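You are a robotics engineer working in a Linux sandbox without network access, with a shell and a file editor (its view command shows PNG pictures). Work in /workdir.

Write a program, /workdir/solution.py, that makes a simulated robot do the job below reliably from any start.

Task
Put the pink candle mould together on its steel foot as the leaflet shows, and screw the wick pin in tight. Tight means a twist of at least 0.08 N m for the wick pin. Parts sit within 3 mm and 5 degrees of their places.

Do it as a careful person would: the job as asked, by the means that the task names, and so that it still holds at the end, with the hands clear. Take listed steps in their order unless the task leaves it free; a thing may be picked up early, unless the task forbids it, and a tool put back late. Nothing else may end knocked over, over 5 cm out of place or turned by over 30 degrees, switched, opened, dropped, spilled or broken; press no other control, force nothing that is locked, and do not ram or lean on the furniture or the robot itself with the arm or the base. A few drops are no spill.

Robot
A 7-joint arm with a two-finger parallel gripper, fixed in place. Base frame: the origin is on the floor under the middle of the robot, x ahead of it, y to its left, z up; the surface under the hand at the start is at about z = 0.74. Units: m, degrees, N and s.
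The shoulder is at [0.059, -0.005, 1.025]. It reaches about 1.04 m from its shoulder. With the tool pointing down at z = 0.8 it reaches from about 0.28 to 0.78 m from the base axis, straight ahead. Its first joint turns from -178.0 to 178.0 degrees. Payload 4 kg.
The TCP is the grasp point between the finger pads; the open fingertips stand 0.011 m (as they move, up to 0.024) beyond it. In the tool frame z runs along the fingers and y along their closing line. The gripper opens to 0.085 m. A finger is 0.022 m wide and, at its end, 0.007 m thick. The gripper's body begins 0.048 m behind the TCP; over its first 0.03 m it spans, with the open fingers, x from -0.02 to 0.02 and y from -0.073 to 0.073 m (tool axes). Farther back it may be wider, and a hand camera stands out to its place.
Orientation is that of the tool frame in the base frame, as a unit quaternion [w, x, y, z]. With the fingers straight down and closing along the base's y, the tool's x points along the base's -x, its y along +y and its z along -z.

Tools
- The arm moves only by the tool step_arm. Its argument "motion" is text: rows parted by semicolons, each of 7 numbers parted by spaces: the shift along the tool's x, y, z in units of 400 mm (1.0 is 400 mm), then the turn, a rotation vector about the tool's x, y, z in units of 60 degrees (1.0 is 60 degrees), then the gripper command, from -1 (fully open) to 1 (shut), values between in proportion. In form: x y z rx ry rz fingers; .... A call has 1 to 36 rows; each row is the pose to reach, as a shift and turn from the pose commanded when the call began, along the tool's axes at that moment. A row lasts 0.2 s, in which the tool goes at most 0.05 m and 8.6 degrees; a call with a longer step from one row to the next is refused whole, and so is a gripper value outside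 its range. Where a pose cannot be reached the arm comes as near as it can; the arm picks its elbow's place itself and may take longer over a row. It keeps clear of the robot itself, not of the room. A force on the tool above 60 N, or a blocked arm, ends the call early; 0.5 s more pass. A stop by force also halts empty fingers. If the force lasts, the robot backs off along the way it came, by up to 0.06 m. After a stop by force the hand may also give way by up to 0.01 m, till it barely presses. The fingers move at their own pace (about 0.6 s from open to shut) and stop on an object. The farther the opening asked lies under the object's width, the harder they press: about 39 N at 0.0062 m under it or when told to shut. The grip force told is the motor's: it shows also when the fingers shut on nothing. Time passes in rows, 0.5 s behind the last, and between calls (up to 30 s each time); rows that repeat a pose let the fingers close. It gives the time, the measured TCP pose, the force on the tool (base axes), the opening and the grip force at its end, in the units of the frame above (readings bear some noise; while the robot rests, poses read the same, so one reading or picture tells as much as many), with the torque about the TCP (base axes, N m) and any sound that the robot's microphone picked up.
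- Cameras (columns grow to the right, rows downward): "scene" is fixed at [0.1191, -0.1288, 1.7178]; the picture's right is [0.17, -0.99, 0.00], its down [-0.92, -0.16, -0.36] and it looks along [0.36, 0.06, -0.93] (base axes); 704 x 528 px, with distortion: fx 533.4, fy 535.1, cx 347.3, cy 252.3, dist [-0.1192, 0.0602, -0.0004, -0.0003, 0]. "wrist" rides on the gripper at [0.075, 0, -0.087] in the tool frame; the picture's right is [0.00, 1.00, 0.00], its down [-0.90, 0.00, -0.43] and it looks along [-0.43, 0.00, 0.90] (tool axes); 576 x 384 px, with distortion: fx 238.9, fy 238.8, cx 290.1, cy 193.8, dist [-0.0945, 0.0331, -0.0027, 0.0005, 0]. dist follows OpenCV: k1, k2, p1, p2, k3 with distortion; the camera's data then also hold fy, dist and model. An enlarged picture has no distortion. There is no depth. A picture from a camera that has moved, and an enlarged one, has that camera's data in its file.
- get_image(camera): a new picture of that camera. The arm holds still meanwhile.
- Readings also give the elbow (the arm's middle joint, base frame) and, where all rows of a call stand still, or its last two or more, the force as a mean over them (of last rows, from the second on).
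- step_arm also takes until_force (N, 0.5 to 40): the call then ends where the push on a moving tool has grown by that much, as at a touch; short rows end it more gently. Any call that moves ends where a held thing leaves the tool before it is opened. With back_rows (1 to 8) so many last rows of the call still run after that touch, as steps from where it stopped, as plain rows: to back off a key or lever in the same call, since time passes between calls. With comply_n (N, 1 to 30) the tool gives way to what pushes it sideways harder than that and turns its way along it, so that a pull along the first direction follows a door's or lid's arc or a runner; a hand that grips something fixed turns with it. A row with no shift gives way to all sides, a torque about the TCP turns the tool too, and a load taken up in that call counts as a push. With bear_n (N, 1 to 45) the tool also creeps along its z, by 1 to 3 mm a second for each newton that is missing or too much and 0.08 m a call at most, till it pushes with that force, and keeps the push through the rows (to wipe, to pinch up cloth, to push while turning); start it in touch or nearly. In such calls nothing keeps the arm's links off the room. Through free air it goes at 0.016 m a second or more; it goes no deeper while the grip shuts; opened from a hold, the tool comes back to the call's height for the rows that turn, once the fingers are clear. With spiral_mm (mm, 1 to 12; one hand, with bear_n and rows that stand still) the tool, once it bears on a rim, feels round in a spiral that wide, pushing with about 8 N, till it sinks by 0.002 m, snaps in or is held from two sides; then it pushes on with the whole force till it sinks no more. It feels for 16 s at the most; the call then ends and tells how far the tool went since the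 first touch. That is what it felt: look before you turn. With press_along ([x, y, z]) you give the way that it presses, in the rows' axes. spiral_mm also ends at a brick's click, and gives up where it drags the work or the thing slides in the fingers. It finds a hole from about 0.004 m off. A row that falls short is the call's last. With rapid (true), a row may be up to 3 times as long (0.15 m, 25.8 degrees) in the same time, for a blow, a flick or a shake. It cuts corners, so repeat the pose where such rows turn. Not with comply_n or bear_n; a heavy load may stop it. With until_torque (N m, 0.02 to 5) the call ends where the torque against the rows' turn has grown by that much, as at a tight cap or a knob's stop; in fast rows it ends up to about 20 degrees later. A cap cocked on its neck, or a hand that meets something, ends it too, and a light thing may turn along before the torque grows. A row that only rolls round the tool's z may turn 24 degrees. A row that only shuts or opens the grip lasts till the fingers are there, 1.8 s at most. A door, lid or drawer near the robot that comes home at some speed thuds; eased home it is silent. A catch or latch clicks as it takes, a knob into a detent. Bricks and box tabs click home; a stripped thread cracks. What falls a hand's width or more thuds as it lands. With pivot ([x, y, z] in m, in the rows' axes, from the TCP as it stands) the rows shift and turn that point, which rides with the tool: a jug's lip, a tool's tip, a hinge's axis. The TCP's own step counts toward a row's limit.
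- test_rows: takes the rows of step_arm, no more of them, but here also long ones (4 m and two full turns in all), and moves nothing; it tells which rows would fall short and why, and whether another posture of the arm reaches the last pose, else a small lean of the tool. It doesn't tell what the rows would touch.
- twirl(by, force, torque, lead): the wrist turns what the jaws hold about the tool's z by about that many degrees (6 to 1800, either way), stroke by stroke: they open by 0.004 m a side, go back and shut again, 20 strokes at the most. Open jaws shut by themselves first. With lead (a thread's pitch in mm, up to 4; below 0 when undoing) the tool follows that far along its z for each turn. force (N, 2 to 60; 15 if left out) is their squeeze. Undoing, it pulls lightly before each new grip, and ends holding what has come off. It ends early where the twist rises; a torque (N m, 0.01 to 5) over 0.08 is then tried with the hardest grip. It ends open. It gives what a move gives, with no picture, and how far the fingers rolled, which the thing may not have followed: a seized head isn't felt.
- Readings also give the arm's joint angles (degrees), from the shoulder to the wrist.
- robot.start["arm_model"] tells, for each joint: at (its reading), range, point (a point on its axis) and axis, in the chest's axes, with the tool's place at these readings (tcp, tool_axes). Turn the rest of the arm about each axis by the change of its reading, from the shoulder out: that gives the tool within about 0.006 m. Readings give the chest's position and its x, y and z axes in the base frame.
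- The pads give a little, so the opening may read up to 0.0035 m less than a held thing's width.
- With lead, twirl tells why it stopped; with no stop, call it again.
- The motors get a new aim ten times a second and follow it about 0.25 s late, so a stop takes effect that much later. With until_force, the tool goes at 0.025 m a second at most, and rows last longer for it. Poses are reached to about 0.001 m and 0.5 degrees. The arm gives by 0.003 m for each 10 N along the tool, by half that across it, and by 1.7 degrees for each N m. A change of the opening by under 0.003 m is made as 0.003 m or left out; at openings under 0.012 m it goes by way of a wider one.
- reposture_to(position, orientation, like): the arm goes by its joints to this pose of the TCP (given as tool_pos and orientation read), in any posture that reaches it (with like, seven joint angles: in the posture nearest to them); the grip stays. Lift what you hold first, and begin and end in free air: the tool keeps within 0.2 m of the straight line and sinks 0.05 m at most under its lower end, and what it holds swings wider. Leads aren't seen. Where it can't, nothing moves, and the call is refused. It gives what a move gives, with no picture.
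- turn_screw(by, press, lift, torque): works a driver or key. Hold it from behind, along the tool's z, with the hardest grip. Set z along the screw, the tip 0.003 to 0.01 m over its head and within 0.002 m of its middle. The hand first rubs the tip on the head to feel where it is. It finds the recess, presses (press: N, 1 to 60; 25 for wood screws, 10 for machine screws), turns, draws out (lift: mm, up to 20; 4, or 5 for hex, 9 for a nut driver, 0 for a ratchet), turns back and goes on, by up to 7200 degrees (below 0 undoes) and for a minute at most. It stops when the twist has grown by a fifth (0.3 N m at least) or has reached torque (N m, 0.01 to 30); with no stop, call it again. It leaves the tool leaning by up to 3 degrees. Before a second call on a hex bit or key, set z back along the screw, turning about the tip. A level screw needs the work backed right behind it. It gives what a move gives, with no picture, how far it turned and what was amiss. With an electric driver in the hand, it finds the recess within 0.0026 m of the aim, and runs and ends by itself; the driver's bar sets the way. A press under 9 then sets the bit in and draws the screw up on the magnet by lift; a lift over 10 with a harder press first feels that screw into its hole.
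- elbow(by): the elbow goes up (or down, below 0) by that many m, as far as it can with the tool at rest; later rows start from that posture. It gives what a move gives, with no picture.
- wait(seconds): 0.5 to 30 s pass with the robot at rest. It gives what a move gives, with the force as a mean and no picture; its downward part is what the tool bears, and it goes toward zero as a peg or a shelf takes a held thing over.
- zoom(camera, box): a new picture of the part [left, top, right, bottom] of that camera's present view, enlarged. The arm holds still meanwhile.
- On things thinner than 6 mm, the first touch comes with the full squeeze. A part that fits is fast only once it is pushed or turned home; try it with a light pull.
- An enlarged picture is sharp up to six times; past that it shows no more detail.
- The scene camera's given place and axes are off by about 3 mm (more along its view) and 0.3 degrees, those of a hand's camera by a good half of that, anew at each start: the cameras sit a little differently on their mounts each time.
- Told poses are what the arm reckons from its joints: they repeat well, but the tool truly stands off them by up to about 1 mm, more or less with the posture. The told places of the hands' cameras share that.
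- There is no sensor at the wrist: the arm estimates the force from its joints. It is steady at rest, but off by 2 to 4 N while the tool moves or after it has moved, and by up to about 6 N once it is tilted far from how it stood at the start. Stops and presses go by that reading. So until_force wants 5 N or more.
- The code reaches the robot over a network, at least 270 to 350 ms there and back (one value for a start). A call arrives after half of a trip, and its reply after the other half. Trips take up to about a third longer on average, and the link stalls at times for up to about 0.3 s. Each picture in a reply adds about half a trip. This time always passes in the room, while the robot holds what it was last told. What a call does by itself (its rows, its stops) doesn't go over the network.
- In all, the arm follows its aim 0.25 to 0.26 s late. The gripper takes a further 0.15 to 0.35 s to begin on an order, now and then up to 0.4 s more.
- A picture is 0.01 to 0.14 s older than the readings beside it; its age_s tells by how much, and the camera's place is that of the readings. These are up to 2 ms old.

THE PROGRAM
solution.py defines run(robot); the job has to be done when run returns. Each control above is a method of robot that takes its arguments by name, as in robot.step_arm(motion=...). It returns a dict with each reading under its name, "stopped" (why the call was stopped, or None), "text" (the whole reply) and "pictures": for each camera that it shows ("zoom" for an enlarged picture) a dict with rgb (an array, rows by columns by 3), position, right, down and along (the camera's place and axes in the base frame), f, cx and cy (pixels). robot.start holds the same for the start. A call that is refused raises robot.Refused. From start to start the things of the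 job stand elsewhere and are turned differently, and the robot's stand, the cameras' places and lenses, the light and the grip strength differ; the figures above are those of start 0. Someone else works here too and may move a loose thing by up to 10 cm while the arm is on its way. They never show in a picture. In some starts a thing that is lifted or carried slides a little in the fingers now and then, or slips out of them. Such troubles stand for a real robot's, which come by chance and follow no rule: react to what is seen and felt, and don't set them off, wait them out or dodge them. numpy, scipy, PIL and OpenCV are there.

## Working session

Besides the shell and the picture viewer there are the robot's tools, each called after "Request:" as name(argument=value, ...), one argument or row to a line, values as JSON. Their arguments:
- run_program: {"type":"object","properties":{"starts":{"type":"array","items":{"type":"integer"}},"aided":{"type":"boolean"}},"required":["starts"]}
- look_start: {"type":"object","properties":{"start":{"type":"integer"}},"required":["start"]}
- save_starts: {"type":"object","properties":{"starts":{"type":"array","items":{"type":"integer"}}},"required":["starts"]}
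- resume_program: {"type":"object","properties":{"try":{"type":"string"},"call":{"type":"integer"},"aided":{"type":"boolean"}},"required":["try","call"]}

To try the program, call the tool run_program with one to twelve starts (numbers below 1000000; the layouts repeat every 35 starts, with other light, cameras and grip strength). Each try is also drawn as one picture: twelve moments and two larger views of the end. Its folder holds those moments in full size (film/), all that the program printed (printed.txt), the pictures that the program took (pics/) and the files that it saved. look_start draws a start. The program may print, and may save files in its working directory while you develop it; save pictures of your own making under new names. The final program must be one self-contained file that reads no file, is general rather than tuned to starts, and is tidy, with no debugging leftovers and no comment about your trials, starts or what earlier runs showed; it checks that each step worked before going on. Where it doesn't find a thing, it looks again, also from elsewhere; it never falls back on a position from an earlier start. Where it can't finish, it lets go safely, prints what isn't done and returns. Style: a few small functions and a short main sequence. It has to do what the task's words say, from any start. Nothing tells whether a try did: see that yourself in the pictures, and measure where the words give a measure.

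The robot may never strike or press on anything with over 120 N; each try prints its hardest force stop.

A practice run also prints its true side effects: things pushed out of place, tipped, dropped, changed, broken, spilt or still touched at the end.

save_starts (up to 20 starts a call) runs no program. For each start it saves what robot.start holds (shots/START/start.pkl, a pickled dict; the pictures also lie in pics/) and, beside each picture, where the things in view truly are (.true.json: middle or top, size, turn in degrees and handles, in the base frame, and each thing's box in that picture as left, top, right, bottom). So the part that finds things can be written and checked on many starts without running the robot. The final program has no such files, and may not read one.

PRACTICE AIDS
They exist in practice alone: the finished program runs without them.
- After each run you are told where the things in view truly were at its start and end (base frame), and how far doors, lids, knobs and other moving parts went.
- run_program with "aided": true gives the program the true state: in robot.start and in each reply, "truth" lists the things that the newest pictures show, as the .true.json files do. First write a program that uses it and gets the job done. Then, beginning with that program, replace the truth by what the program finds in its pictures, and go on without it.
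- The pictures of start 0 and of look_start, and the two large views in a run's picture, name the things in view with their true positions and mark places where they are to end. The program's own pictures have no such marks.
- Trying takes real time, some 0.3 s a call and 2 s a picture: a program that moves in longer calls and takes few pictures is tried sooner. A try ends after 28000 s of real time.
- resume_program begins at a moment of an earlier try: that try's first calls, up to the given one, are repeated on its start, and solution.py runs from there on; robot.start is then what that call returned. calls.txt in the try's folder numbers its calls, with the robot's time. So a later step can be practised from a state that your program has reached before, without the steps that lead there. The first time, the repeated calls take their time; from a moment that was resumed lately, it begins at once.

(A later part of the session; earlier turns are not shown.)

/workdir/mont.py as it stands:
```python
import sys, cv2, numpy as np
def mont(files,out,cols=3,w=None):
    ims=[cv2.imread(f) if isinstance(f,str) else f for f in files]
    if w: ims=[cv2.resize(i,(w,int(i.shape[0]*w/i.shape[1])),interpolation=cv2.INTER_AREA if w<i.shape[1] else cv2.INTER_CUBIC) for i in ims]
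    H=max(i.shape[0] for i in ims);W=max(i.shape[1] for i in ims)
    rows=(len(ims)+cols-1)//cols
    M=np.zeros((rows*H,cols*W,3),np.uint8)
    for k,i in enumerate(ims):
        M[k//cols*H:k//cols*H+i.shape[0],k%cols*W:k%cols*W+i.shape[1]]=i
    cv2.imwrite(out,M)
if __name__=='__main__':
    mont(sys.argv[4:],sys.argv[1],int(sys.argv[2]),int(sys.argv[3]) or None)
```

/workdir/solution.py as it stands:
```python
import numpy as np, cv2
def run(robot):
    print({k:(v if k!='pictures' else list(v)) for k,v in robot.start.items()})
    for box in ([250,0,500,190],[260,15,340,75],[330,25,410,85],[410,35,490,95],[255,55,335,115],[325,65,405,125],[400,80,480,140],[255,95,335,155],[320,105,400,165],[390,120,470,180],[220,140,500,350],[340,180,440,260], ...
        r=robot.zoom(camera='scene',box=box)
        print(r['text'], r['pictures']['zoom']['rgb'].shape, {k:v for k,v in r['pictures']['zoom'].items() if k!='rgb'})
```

View /tmp/a.png

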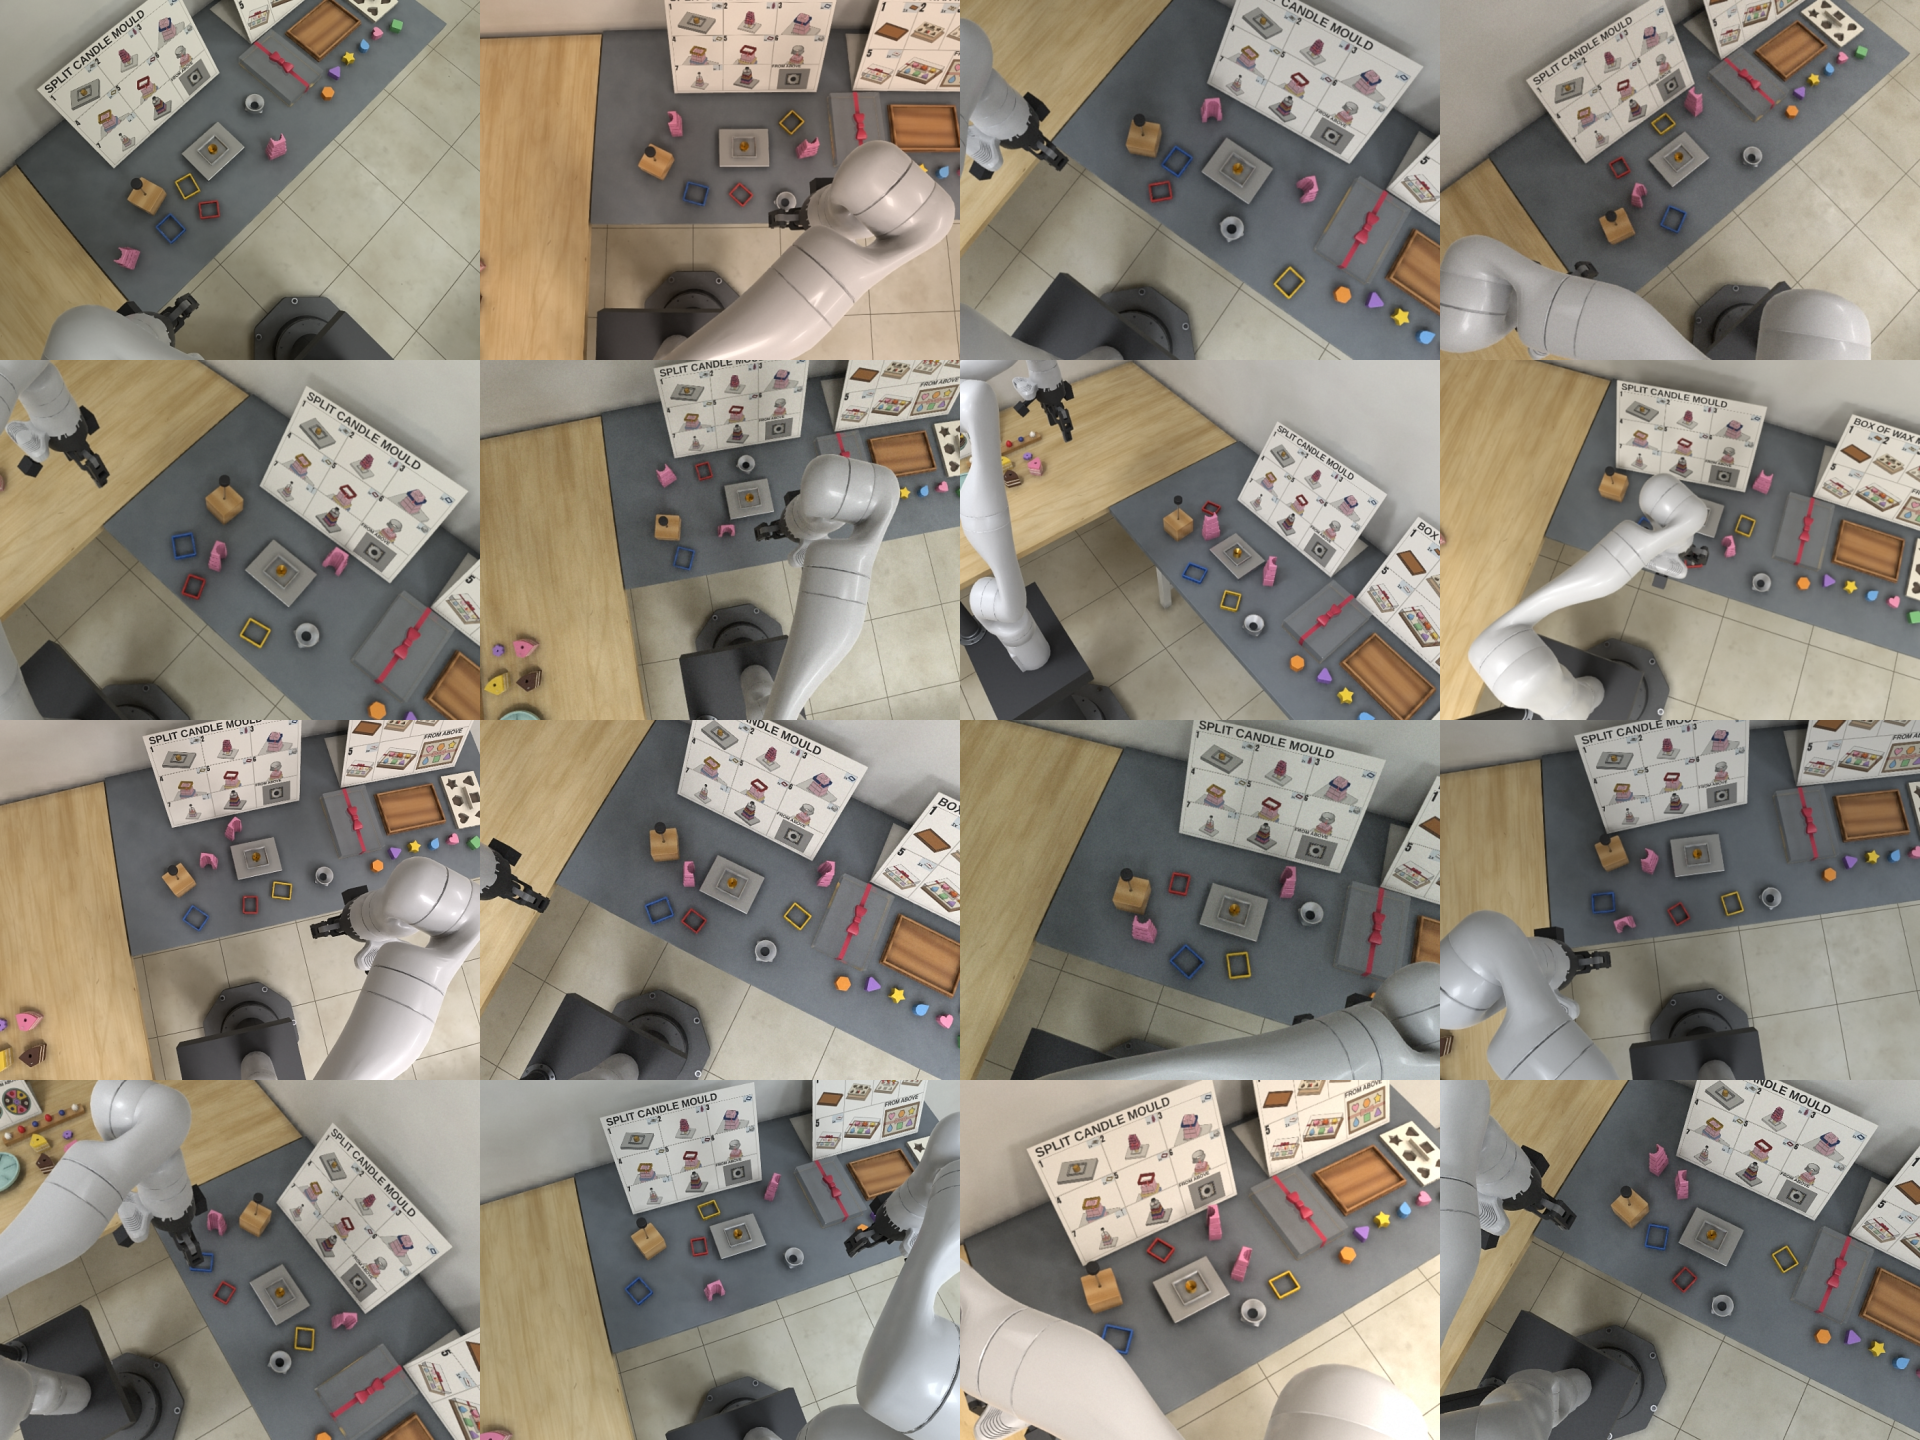

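```bash
cd /workdir; mkdir -p dev; cat > dev/lib0.py <<'E'
import numpy as np, cv2, pickle
from scipy.spatial.transform import Rotation as Rot
def down(yaw):
    c,s=np.cos(np.radians(yaw)),np.sin(np.radians(yaw))
    return np.array([[c,s,0],[s,-c,0],[0,0,-1.]])
CAM=np.array([.075,0,-.087]); ALONG=np.array([-.4305,0,.9026])
class Arm:
    def __init__(s,robot):
        s.robot=robot; s.grip=-1; s.take(robot.start); s.log=[]
    def take(s,r):
        s.r=r
        if 'tool_pos' in r:
            s.p=np.array(r['tool_pos']); q=r['orientation']; s.R=Rot.from_quat([*q[1:],q[0]]).as_matrix(); s.j=r['joint angles']
        return r
    def rows(s,p,R,step=.04,grip=None,hold=0):
        if grip is not None: s.grip=grip
        d=s.R.T@(np.array(p)-s.p); w=Rot.from_matrix(s.R.T@R).as_rotvec(degrees=True)
        n=int(max(1,np.ceil(np.linalg.norm(d)/step),np.ceil(np.linalg.norm(w)/8)))
        rows=[[*(d*k/n/.4),*(w*k/n/60),s.grip] for k in list(range(1,n+1))+[n]*hold]
        return '; '.join(' '.join(f'{v:.6f}' for v in r) for r in rows)
    def move(s,p,R,step=.04,grip=None,hold=0,**kw):
        r=s.take(s.robot.step_arm(motion=s.rows(p,R,step,grip,hold),**kw))
        print('move',np.round(p,4),'->',np.round((s.p-p)*1000,1),np.round(Rot.from_matrix(s.R@R.T).as_rotvec(degrees=True),2),'F',r['force'],'w',r['grip_width'],r['finger_force'],'j',s.j,r['stopped'],list(r['pictures']))
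        return r
    def neutral(s,p,yaw):
        az=np.degrees(np.arctan2(p[1],p[0]-.06)); q=Rot.from_matrix(down(yaw)).as_quat()
        return s.take(s.robot.reposture_to(position=list(map(float,p)),orientation=[float(q[3]),*map(float,q[:3])],like=[az,20,0,80,0,80,yaw-az]))
    def zoom(s,X,size,tag=''):
        Rc=s.R@np.array([[0,1,0],[-.9026,0,-.4305],[-.4305,0,.9026]]).T; c=s.p+s.R@CAM
        x=Rc.T@(np.array(X)-c); u=x[:2]/x[2]; r2=u@u; u=u*(1-.0945*r2+.0331*r2*r2)*238.9+[290,194]; h=size/2/x[2]*238.9
        box=[int(max(0,u[0]-h*1.5)),int(max(0,u[1]-h)),int(min(576,u[0]+h*1.5)),int(min(384,u[1]+h))]
        r=s.robot.zoom(camera='wrist',box=box); pic=r['pictures']['zoom']
        s.log.append(dict(tag=tag,pic=pic,p=s.p.copy(),R=s.R.copy(),w=s.r['grip_width'])); print('zoom',tag,box,r['text'][:60],pic['rgb'].shape)
        return pic
    def view(s,X,yaw,dist,tilt=0):
        R=down(yaw)@Rot.from_euler('y',tilt,degrees=True).as_matrix()
        d=R@np.array([-.30,0,.954])
        return np.array(X)-d*dist-R@CAM,R
    def save(s): pickle.dump(s.log,open('log.pkl','wb'))
E
cat dev/lib0.py > solution.py; cat >> solution.py <<'E'
def run(robot):
    a=Arm(robot); T={}
    for t in robot.start['truth']: T.setdefault(t['name'],t)
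    r=a.neutral([.45,-.1,1.05],0); print(r['text'])
    r=robot.get_image(camera='wrist'); print(r.keys())
    robot.get_image(camera='scene')
    robot.zoom(camera='scene',box=[200,100,500,325])
    F=[.56,-.14,.755]
    for yaw in (0,-90,0,90,150):
        a.move(*a.view(F,yaw,.24)); a.zoom(F,.12,f'foot{yaw}')
    H=T['pink mould half']['centre']
    for yaw,tilt in ((120,0),(120,-25),(30,0),(30,-25),(-60,0),(-60,-25),(-150,-20)):
        p,R=a.view(H,yaw,.24,tilt); a.move(p,R); a.zoom(H,.11,f'half{yaw}_{tilt}')
    H=T['mould funnel']['centre']
    for yaw,tilt in ((-133,0),(-133,-25),(-43,0),(47,0),(47,-25)):
        p,R=a.view(H,yaw,.24,tilt); a.move(p,R); a.zoom(H,.07,f'funnel{yaw}_{tilt}')
    H=T['red mould band']['centre']
    for yaw,tilt in ((11,0),(11,-25),(101,0)):
        p,R=a.view(H,yaw,.24,tilt); a.move(p,R); a.zoom(H,.07,f'red{yaw}_{tilt}')
    a.move([.45,-.1,1.0],down(60))
    H=T['wick pin']['centre']
    for yaw,tilt in ((100,0),(140,-25)):
        p,R=a.view(H,yaw,.28,tilt); a.move(p,R); a.zoom(H,.12,f'pin{yaw}_{tilt}')
    a.save()
E
```

```text
(no output)
```

Request:
run_program(
  starts=[0],
  aided=true,
)

```text
start 0: the program ran to its end; ended at 74 s after 49 calls; force stops 0; side effects: none; picture: runs/003_start0/film.png
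truly, at the start (base frame, m): pink mould half middle [0.4, -0.163, 0.786], turned 120.0 degrees; pink mould half middle [0.482, 0.026, 0.786], turned 70.0 degrees; blue mould band middle [0.587, 0.006, 0.746], turned 82.0 degrees; yellow mould band middle [0.425, -0.062, 0.746], turned 59.0 degrees; red mould band middle [0.415, -0.31, 0.746], turned 11.0 degrees; mould funnel middle [0.514, -0.301, 0.754], turned -43.0 degrees; wick pin middle [0.57, 0.128, 0.82], turned 14.0 degrees; pin stand middle [0.569, 0.129, 0.767], turned -76.0 degrees
truly, at the end (base frame, m): pink mould half middle [0.4, -0.163, 0.786], turned 120.0 degrees; pink mould half middle [0.482, 0.026, 0.786], turned 70.0 degrees; blue mould band middle [0.587, 0.006, 0.746], turned 82.0 degrees; yellow mould band middle [0.425, -0.062, 0.746], turned 59.0 degrees; red mould band middle [0.415, -0.31, 0.746], turned 11.0 degrees; mould funnel middle [0.514, -0.301, 0.754], turned -43.0 degrees; wick pin middle [0.57, 0.128, 0.82], turned 14.0 degrees; pin stand middle [0.569, 0.129, 0.767], turned -76.0 degrees; steel mould foot middle [0.558, -0.135, 0.757], turned -90.0 degrees; leaflet middle [0.793, -0.055, 0.873], turned -95.0 degrees
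343, 193] 5.35 times; it has an f, cx and cy of its own (384, 576, 3)
move [ 0.4749 -0.3429  0.8839] -> [-0.8 -0.2 -0.1] [0.04 0.07 0.11] F [1.4, -1.0, 0.2] w 0.0852 0.1 j [-48.2, 42.4, 9.5, 81.0, -33.6, 67.2, -61.2] None []
zoom funnel-133_-25 [236, 125, 341, 196] 5.35 times; it has an f, cx and cy of its own (384, 576, 3)
move [ 0.5118 -0.299   0.896 ] -> [0.3 0.4 0.9] [-0.23 -0.28  0.18] F [-0.9, -0.9, 0.1] w 0.0852 0.0 j [-33.6, 38.6, -0.1, 79.3, 0.0, 61.8, -9.3] None []
zoom funnel-43_0 [238, 125, 343, 195] 5.43 times; it has an f, cx and cy of its own (384, 576, 3)
move [ 0.512  -0.3032  0.896 ] -> [-0.4 -0.9 -0.3] [-0.11 -0.05 -0.33] F [1.3, -0.2, 0.7] w 0.0852 0.2 j [-47.0, 41.6, -23.5, 77.8, 17.2, 64.0, 67.9] None []
zoom funnel47_0 [236, 124, 342, 194] 5.38 times; it has an f, cx and cy of its own (384, 576, 3)
move [ 0.5531 -0.2591  0.8839] -> [ 0.2 -0.1 -0. ] [ 0.21  0.14 -0.12] F [0.1, -1.1, 0.8] w 0.0852 0.0 j [-21.5, 50.5, -12.1, 64.8, 30.9, 80.9, 50.3] None []
zoom funnel47_-25 [237, 125, 343, 195] 5.38 times; it has an f, cx and cy of its own (384, 576, 3)
move [ 0.4121 -0.3106  0.888 ] -> [-0.2  0.7  0.1] [-0.24  0.09  0.02] F [0.2, -0.1, -0.3] w 0.0852 0.2 j [-50.7, 32.0, -14.2, 95.3, 9.5, 53.7, 44.0] None []
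zoom red11_0 [237, 124, 342, 195] 5.35 times; it has an f, cx and cy of its own (384, 576, 3)
move [ 0.4712 -0.2991  0.8759] -> [ 0.1 -0.1  0.4] [ 0.41  0.21 -0.05] F [-0.4, 0.0, 1.5] w 0.0852 0.0 j [-30.0, 50.7, -6.1, 65.2, 19.0, 85.7, 31.4] None []
zoom red11_-25 [238, 124, 343, 194] 5.43 times; it has an f, cx and cy of its own (384, 576, 3)
move [ 0.4156 -0.3129  0.888 ] -> [ 0.1  0.3 -0.3] [-0.4  -0.12  0.45] F [0.2, 0.4, -0.2] w 0.0852 0.0 j [-65.0, 37.1, -37.8, 94.2, 26.3, 57.5, 120.0] None []
zoom red101_0 [236, 124, 342, 194] 5.38 times; it has an f, cx and cy of its own (384, 576, 3)
move [ 0.45 -0.1   1.  ] -> [ 0.8 -0.1  0.9] [ 0.06 -0.1  -0.25] F [0.4, -0.3, 0.9] w 0.0852 0.1 j [-40.0, 18.8, -34.0, 96.1, 11.1, 68.4, 63.1] None []
move [0.5684 0.1369 1.0001] -> [ 0.5 -2.   0.6] [ 0.09 -0.07  0.14] F [0.7, -1.1, -1.5] w 0.0852 0.1 j [-7.2, 37.6, -42.0, 70.9, 24.4, 80.1, 67.4] None []
zoom pin100_0 [212, 106, 367, 210] 3.62 times; it has an f, cx and cy of its own (384, 576, 3)
move [0.5054 0.1822 0.9794] -> [-0.4  0.6  0.3] [ 0.23 -0.17 -0.18] F [0.7, 0.3, 1.5] w 0.0852 0.1 j [7.9, 29.2, -44.4, 95.6, 48.7, 70.2, 70.9] None []
zoom pin140_-25 [212, 109, 366, 212] 3.66 times; it has an f, cx and cy of its own (384, 576, 3)
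```

```bash
cd /workdir; R=runs/003_start0; ls $R $R/pics | head -80 | tr '\n' ' '; head -32 $R/printed.txt | cut -c1-220; python3 - <<'E'
import pickle,cv2
from mont import mont
L=pickle.load(open('runs/003_start0/log.pkl','rb'))
ims=[l['pic']['rgb'][...,::-1].copy() for l in L]
for i,l in zip(ims,L): cv2.putText(i,l['tag'],(5,20),0,.6,(0,255,255),2)
mont(ims[:12],'/tmp/a.png',3); mont(ims[12:],'/tmp/b.png',3)
E
```

```text
runs/003_start0: calls.txt film film.png log.pkl pics printed.txt solution.py  runs/003_start0/pics: 000_scene.json 000_scene.png 000_wrist.json 000_wrist.png 003_wrist.json 003_wrist.png 004_scene.json 004_scene.png 005_zoom.json 005_zoom.png 007_zoom.json 007_zoom.png 010_zoom.json 010_zoom.png 012_zoom.json 012_zoom.png 015_zoom.json 015_zoom.png 017_zoom.json 017_zoom.png 020_zoom.json 020_zoom.png 022_zoom.json 022_zoom.png 025_zoom.json 025_zoom.png 027_zoom.json 027_zoom.png 030_zoom.json 030_zoom.png 032_zoom.json 032_zoom.png 035_zoom.json 035_zoom.png 037_zoom.json 037_zoom.png 039_zoom.json 039_zoom.png 042_zoom.json 042_zoom.png 044_zoom.json 044_zoom.png 047_zoom.json 047_zoom.png 049_zoom.json 049_zoom.png 051_zoom.json 051_zoom.png 054_zoom.json 054_zoom.png 058_zoom.json 058_zoom.png 060_zoom.json 060_zoom.png t: 7.6
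tool_pos: [0.4505, -0.0999, 1.0498]
orientation: [0.002, 1.0, 0.0, -0.002]
force: [-0.6, -0.1, -1.0]
torque: [0.16, -0.04, 0.08]
grip_width: 0.0852
finger_force: 0.1
joint angles: [-20.1, 13.8, -7.5, 90.1, 2.1, 76.4, 12.4]
elbow: [0.1519, -0.0389, 1.4341]
chest position: [0.0002, 0.0, 1.0248]
chest axes: [[1.0, 0.0, 0.0], [0.0, 1.0, 0.0], [0.0, 0.0, 1.0]]
dict_keys(['stopped', 'text', 'taken', 'truth', 'pictures'])
move [ 0.557 -0.14   0.897] -> [0.6 0.4 0.2] [0.34 0.23 0.11] F [1.3, -0.5, 0.4] w 0.0852 0.1 j [-19.3, 36.2, -5.6, 84.2, 3.6, 60.0, 13.1] None []
zoom foot0 [200, 100, 381, 220] 3.11 times; it has an f, cx and cy of its own (384, 576, 3)
move [ 0.56  -0.137  0.897] -> [-0.4 -0.2  0.7] [-0.24 -0.41 -0.32] F [0.9, -0.5, 0.5] w 0.0852 0.1 j [-5.2, 36.0, 16.9, 85.4, -11.4, 59.8, -65.6] None []
zoom foot-90 [200, 100, 380, 220] 3.12 times; it has an f, cx and cy of its own (384, 576, 3)
move [ 0.557 -0.14   0.897] -> [-0.4  0.2 -0.7] [ 0.23 -0.23  0.34] F [0.2, -1.4, 0.3] w 0.0852 0.1 j [-19.8, 35.9, -6.2, 84.9, 3.9, 59.2, 13.1] None []
zoom foot0 [200, 100, 381, 221] 3.10 times; it has an f, cx and cy of its own (384, 576, 3)
move [ 0.56  -0.143  0.897] -> [0.4 0.3 0.7] [-0.24  0.08  0.  ] F [1.4, -0.5, 0.5] w 0.0852 0.0 j [-33.2, 40.0, -30.1, 83.0, 21.6, 62.8, 89.0] None []
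zoom foot90 [199, 99, 380, 219] 3.11 times; it has an f, cx and cy of its own (384, 576, 3)
move [ 0.5626 -0.1415  0.897 ] -> [ 0.2  0.  -1.2] [ 0.    0.   -0.13] F [0.8, -0.1, 0.5] w 0.0852 0.0 j [-40.2, 44.4, -44.7, 82.5, 32.5, 66.3, 140.5] None []
zoom foot150 [198, 99, 380, 221] 3.08 times; it has an f, cx and cy of its own (384, 576, 3)
move [ 0.4015 -0.1656  0.928 ] -> [-0.1 -0.4  1.5] [-0.02 -0.26 -0.1 ] F [-0.5, 0.1, 1.5] w 0.0852 0.1 j [-58.9, 23.5, -44.2, 108.1, 19.6, 55.9, 125.9] None []
zoom half120_0 [207, 104, 372, 214] 3.42 times; it has an f, cx and cy of its own (384, 576, 3)
move [ 0.3714 -0.1134  0.9159] -> [-0.6 -0.   0.3] [0.11 0.14 0.03] F [1.5, 0.0, 1.3] w 0.0852 0.1 j [-27.9, 8.7, -30.4, 133.7, 48.0, 36.4, 79.4] None []
zoom half120_-25 [207, 105, 373, 215] 3.40 times; it has an f, cx and cy of its own (384, 576, 3)
move [ 0.3974 -0.1645  0.928 ] -> [ 0.5  0.6 -1.1] [-0.17  0.19  0.27] F [0.9, 0.0, 1.4] w 0.0852 0.1 j [-39.4, 18.6, -17.4, 109.2, 7.1, 53.4, 48.8] None []
zoom half30_0 [206, 105, 373, 216] 3.38 times; it has an f, cx and cy of its own (384, 576, 3)
move [ 0.4496 -0.1344  0.9159] -> [-0.6 -0.5  1. ] [-0.08 -0.05 -0.43] F [-0.6, -0.9, 1.9] w 0.0852 0.1 j [-15.4, 36.2, -12.1, 87.1, 21.2, 79.6, 25.9] None []
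zoom half30_-25 [207, 103, 372, 214] 3.39 times; it has an f, cx and cy of its own (384, 576, 3)
move [ 0.3985 -0.1604  0.928 ] -> [ 0.2 -0.7 -0.4] [ 0.3  -0.17 -0.  ] F [0.2, -0.8, 1.3] w 0.0852 0.0 j [-21.4, 17.1, 5.7, 110.1, -2.4, 52.8, -31.7] None []
zoom half-60_0 [207, 105, 373, 216] 3.39 times; it has an f, cx and cy of its own (384, 576, 3)
```

View /tmp/a.png

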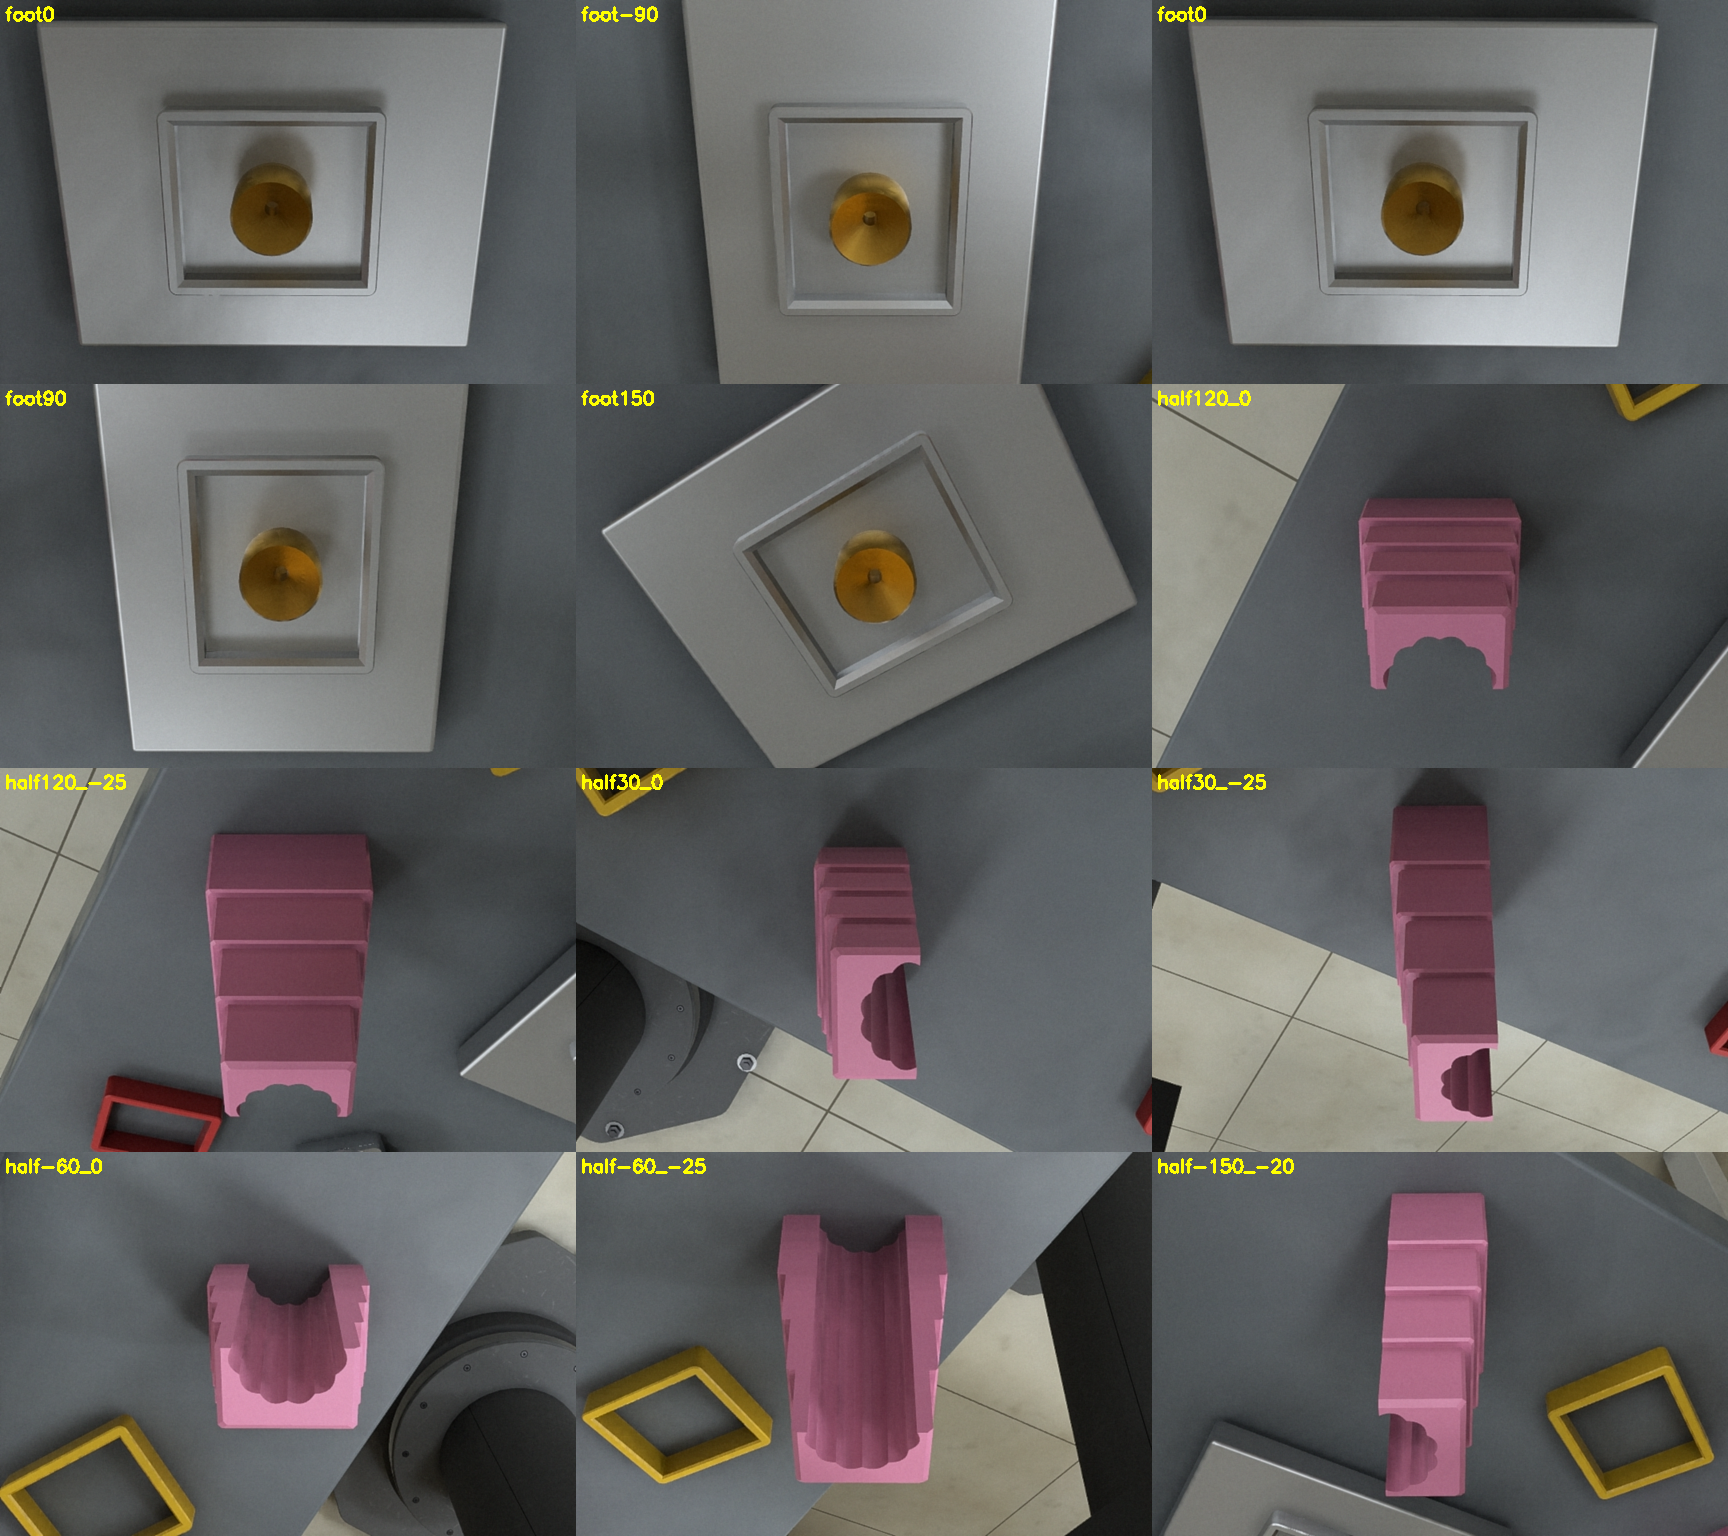

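View /tmp/b.png

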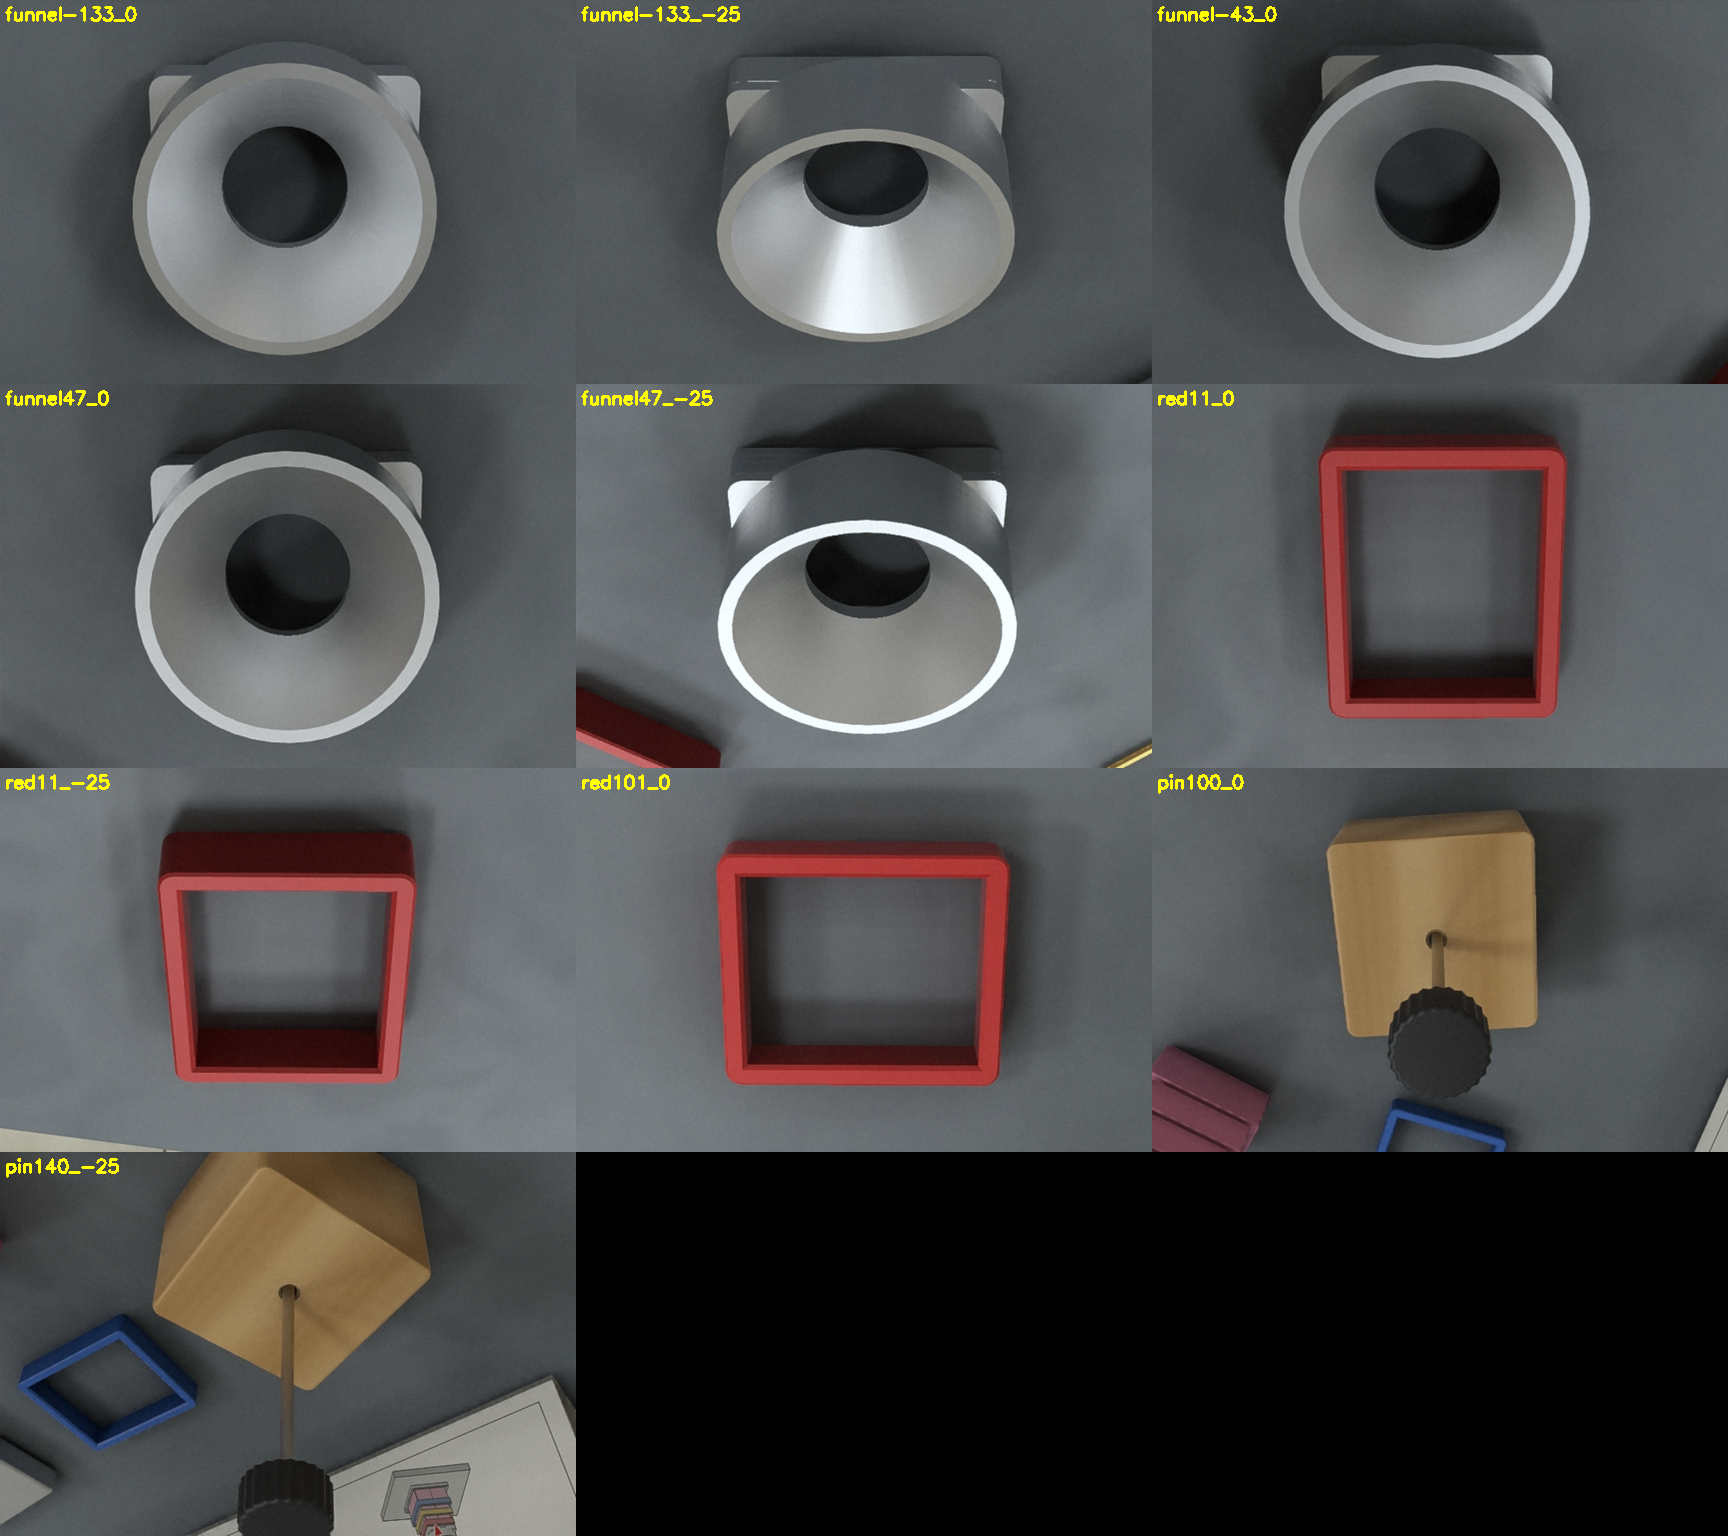

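```bash
cd /workdir; cat > dev/geo.py <<'E'
import pickle,cv2,numpy as np,sys
sys.path.insert(0,'/workdir')
from mont import mont
from scipy.spatial.transform import Rotation as Rot
from scipy.optimize import least_squares
from scipy.ndimage import map_coordinates
L={l['tag']+('b' if i==2 else ''):l for i,l in enumerate(pickle.load(open('/workdir/runs/003_start0/log.pkl','rb')))}
def cam(l,he=np.zeros(6)):
    p=l['pic']; Rc=np.array([p['right'],p['down'],p['along']]).T; U,_,V=np.linalg.svd(Rc); Rc=U@V
    return np.array(p['position'])+Rc@he[:3]/1000, Rc@Rot.from_rotvec(he[3:],degrees=True).as_matrix()
def proj(l,X,he=np.zeros(6)):
    c,Rc=cam(l,he); x=(X-c)@Rc; p=l['pic']
    return x[...,:2]/x[...,2:]*p['f']+[p['cx'],p['cy']]
def ray(l,u,he=np.zeros(6)):
    c,Rc=cam(l,he); p=l['pic']; d=Rc@np.array([(u[0]-p['cx'])/p['f'],(u[1]-p['cy'])/p['f'],1]); return c,d/np.linalg.norm(d)
def tri(obs,he=np.zeros(6)):
    A=0;b=0
    for t,u in obs:
        c,d=ray(L[t],u,he); M=np.eye(3)-np.outer(d,d); A=A+M;b=b+M@c
    return np.linalg.solve(A,b)
def onz(t,u,z,he=np.zeros(6)):
    c,d=ray(L[t],u,he); return c+d*(z-c[2])/d[2]
def big(t,box,s=4):
    im=L[t]['pic']['rgb'][box[1]:box[3],box[0]:box[2],::-1]
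    im=cv2.resize(im,None,fx=s,fy=s,interpolation=cv2.INTER_CUBIC); return im
E
python3 - <<'E'
import sys; sys.path.insert(0,'dev')
from geo import *
print({k:v for k,v in L['foot0']['pic'].items() if k!='rgb'})
for t,l in list(L.items())[:3]:
    c,Rc=cam(l); print(l['R'].T@(c-l['p']), np.round(l['R'].T@Rc,4).tolist())
mont([big('half120_-25',(190,50,390,370),3),big('half30_-25',(190,30,390,370),3),big('half-60_-25',(190,40,390,350),3)],'/tmp/a.png',3)
E
```

```text
{'position': array([ 0.6328, -0.14  ,  0.9851]), 'right': array([ 0.0014, -1.    , -0.0036]), 'down': array([-0.9024, -0.0029,  0.4307]), 'along': array([-0.4307,  0.0026, -0.9024]), 'f': 741.8, 'cx': 286.9, 'cy': 299.4, 'age_s': 0.075}
[ 7.48473755e-02  2.17432956e-05 -8.82013600e-02] [[-0.0005, -0.9042, -0.4271], [1.0, -0.0015, 0.0019], [-0.0024, -0.4271, 0.9042]]
[ 0.07516738 -0.0009405  -0.08697885] [[0.0022, -0.9018, -0.4323], [1.0, 0.002, 0.0009], [0.0, -0.4323, 0.9018]]
[ 0.07594969  0.00060165 -0.0880991 ] [[-0.0026, -0.9024, -0.4308], [1.0, -0.0022, -0.0014], [0.0003, -0.4308, 0.9025]]
```

View /tmp/a.png

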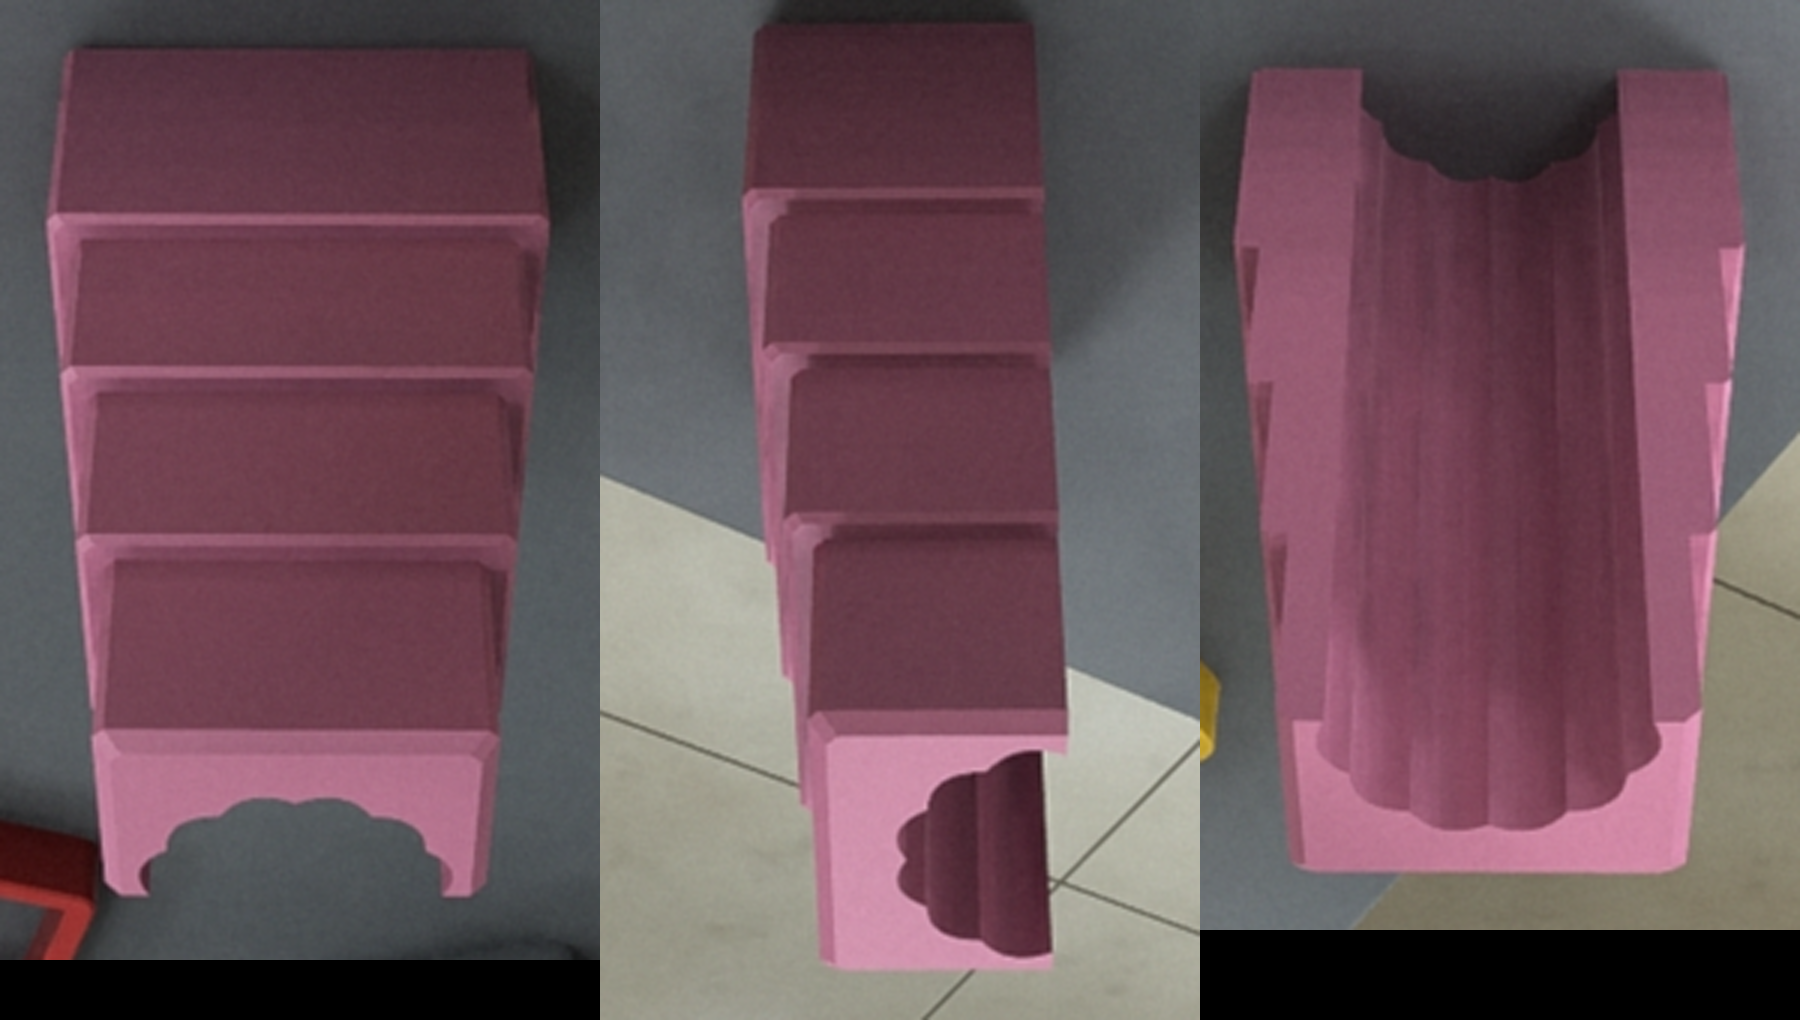

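```bash
cd /workdir; python3 mont.py /tmp/b.png 2 0 runs/003_start0/pics/003_wrist.png runs/003_start0/pics/005_zoom.png; python3 - <<'E'
import json,glob
for f in glob.glob('shots/*/pics/*.true.json'):
    for t in json.load(open(f))['things']:
        if t['name'] in('leaflet','steel mould foot') : print(f[6:9],t['name'],t['centre'],t['size'],t['yaw'],t.get('tilt'),t['foot_top_z'])
E
```

```text
8/p steel mould foot [0.658, -0.135, 0.757] [0.14, 0.11, 0.034] -90.0 0 [0.74, 0.774]
8/p steel mould foot [0.658, -0.135, 0.757] [0.14, 0.11, 0.034] -90.0 0 [0.74, 0.774]
17/ steel mould foot [0.608, -0.135, 0.757] [0.14, 0.11, 0.034] -90.0 0 [0.74, 0.774]
17/ steel mould foot [0.608, -0.135, 0.757] [0.14, 0.11, 0.034] -90.0 0 [0.74, 0.774]
9/p steel mould foot [0.658, -0.135, 0.757] [0.14, 0.11, 0.034] -90.0 0 [0.74, 0.774]
9/p steel mould foot [0.658, -0.135, 0.757] [0.14, 0.11, 0.034] -90.0 0 [0.74, 0.774]
11/ steel mould foot [0.558, -0.135, 0.757] [0.14, 0.11, 0.034] -90.0 0 [0.74, 0.774]
11/ steel mould foot [0.558, -0.135, 0.757] [0.14, 0.11, 0.034] -90.0 0 [0.74, 0.774]
13/ steel mould foot [0.658, -0.035, 0.757] [0.14, 0.11, 0.034] -90.0 0 [0.74, 0.774]
13/ steel mould foot [0.658, -0.035, 0.757] [0.14, 0.11, 0.034] -90.0 0 [0.74, 0.774]
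6/p steel mould foot [0.608, -0.085, 0.757] [0.14, 0.11, 0.034] -90.0 0 [0.74, 0.774]
6/p steel mould foot [0.608, -0.085, 0.757] [0.14, 0.11, 0.034] -90.0 0 [0.74, 0.774]
14/ steel mould foot [0.608, -0.135, 0.757] [0.14, 0.11, 0.034] -90.0 0 [0.74, 0.774]
14/ steel mould foot [0.608, -0.135, 0.757] [0.14, 0.11, 0.034] -90.0 0 [0.74, 0.774]
```

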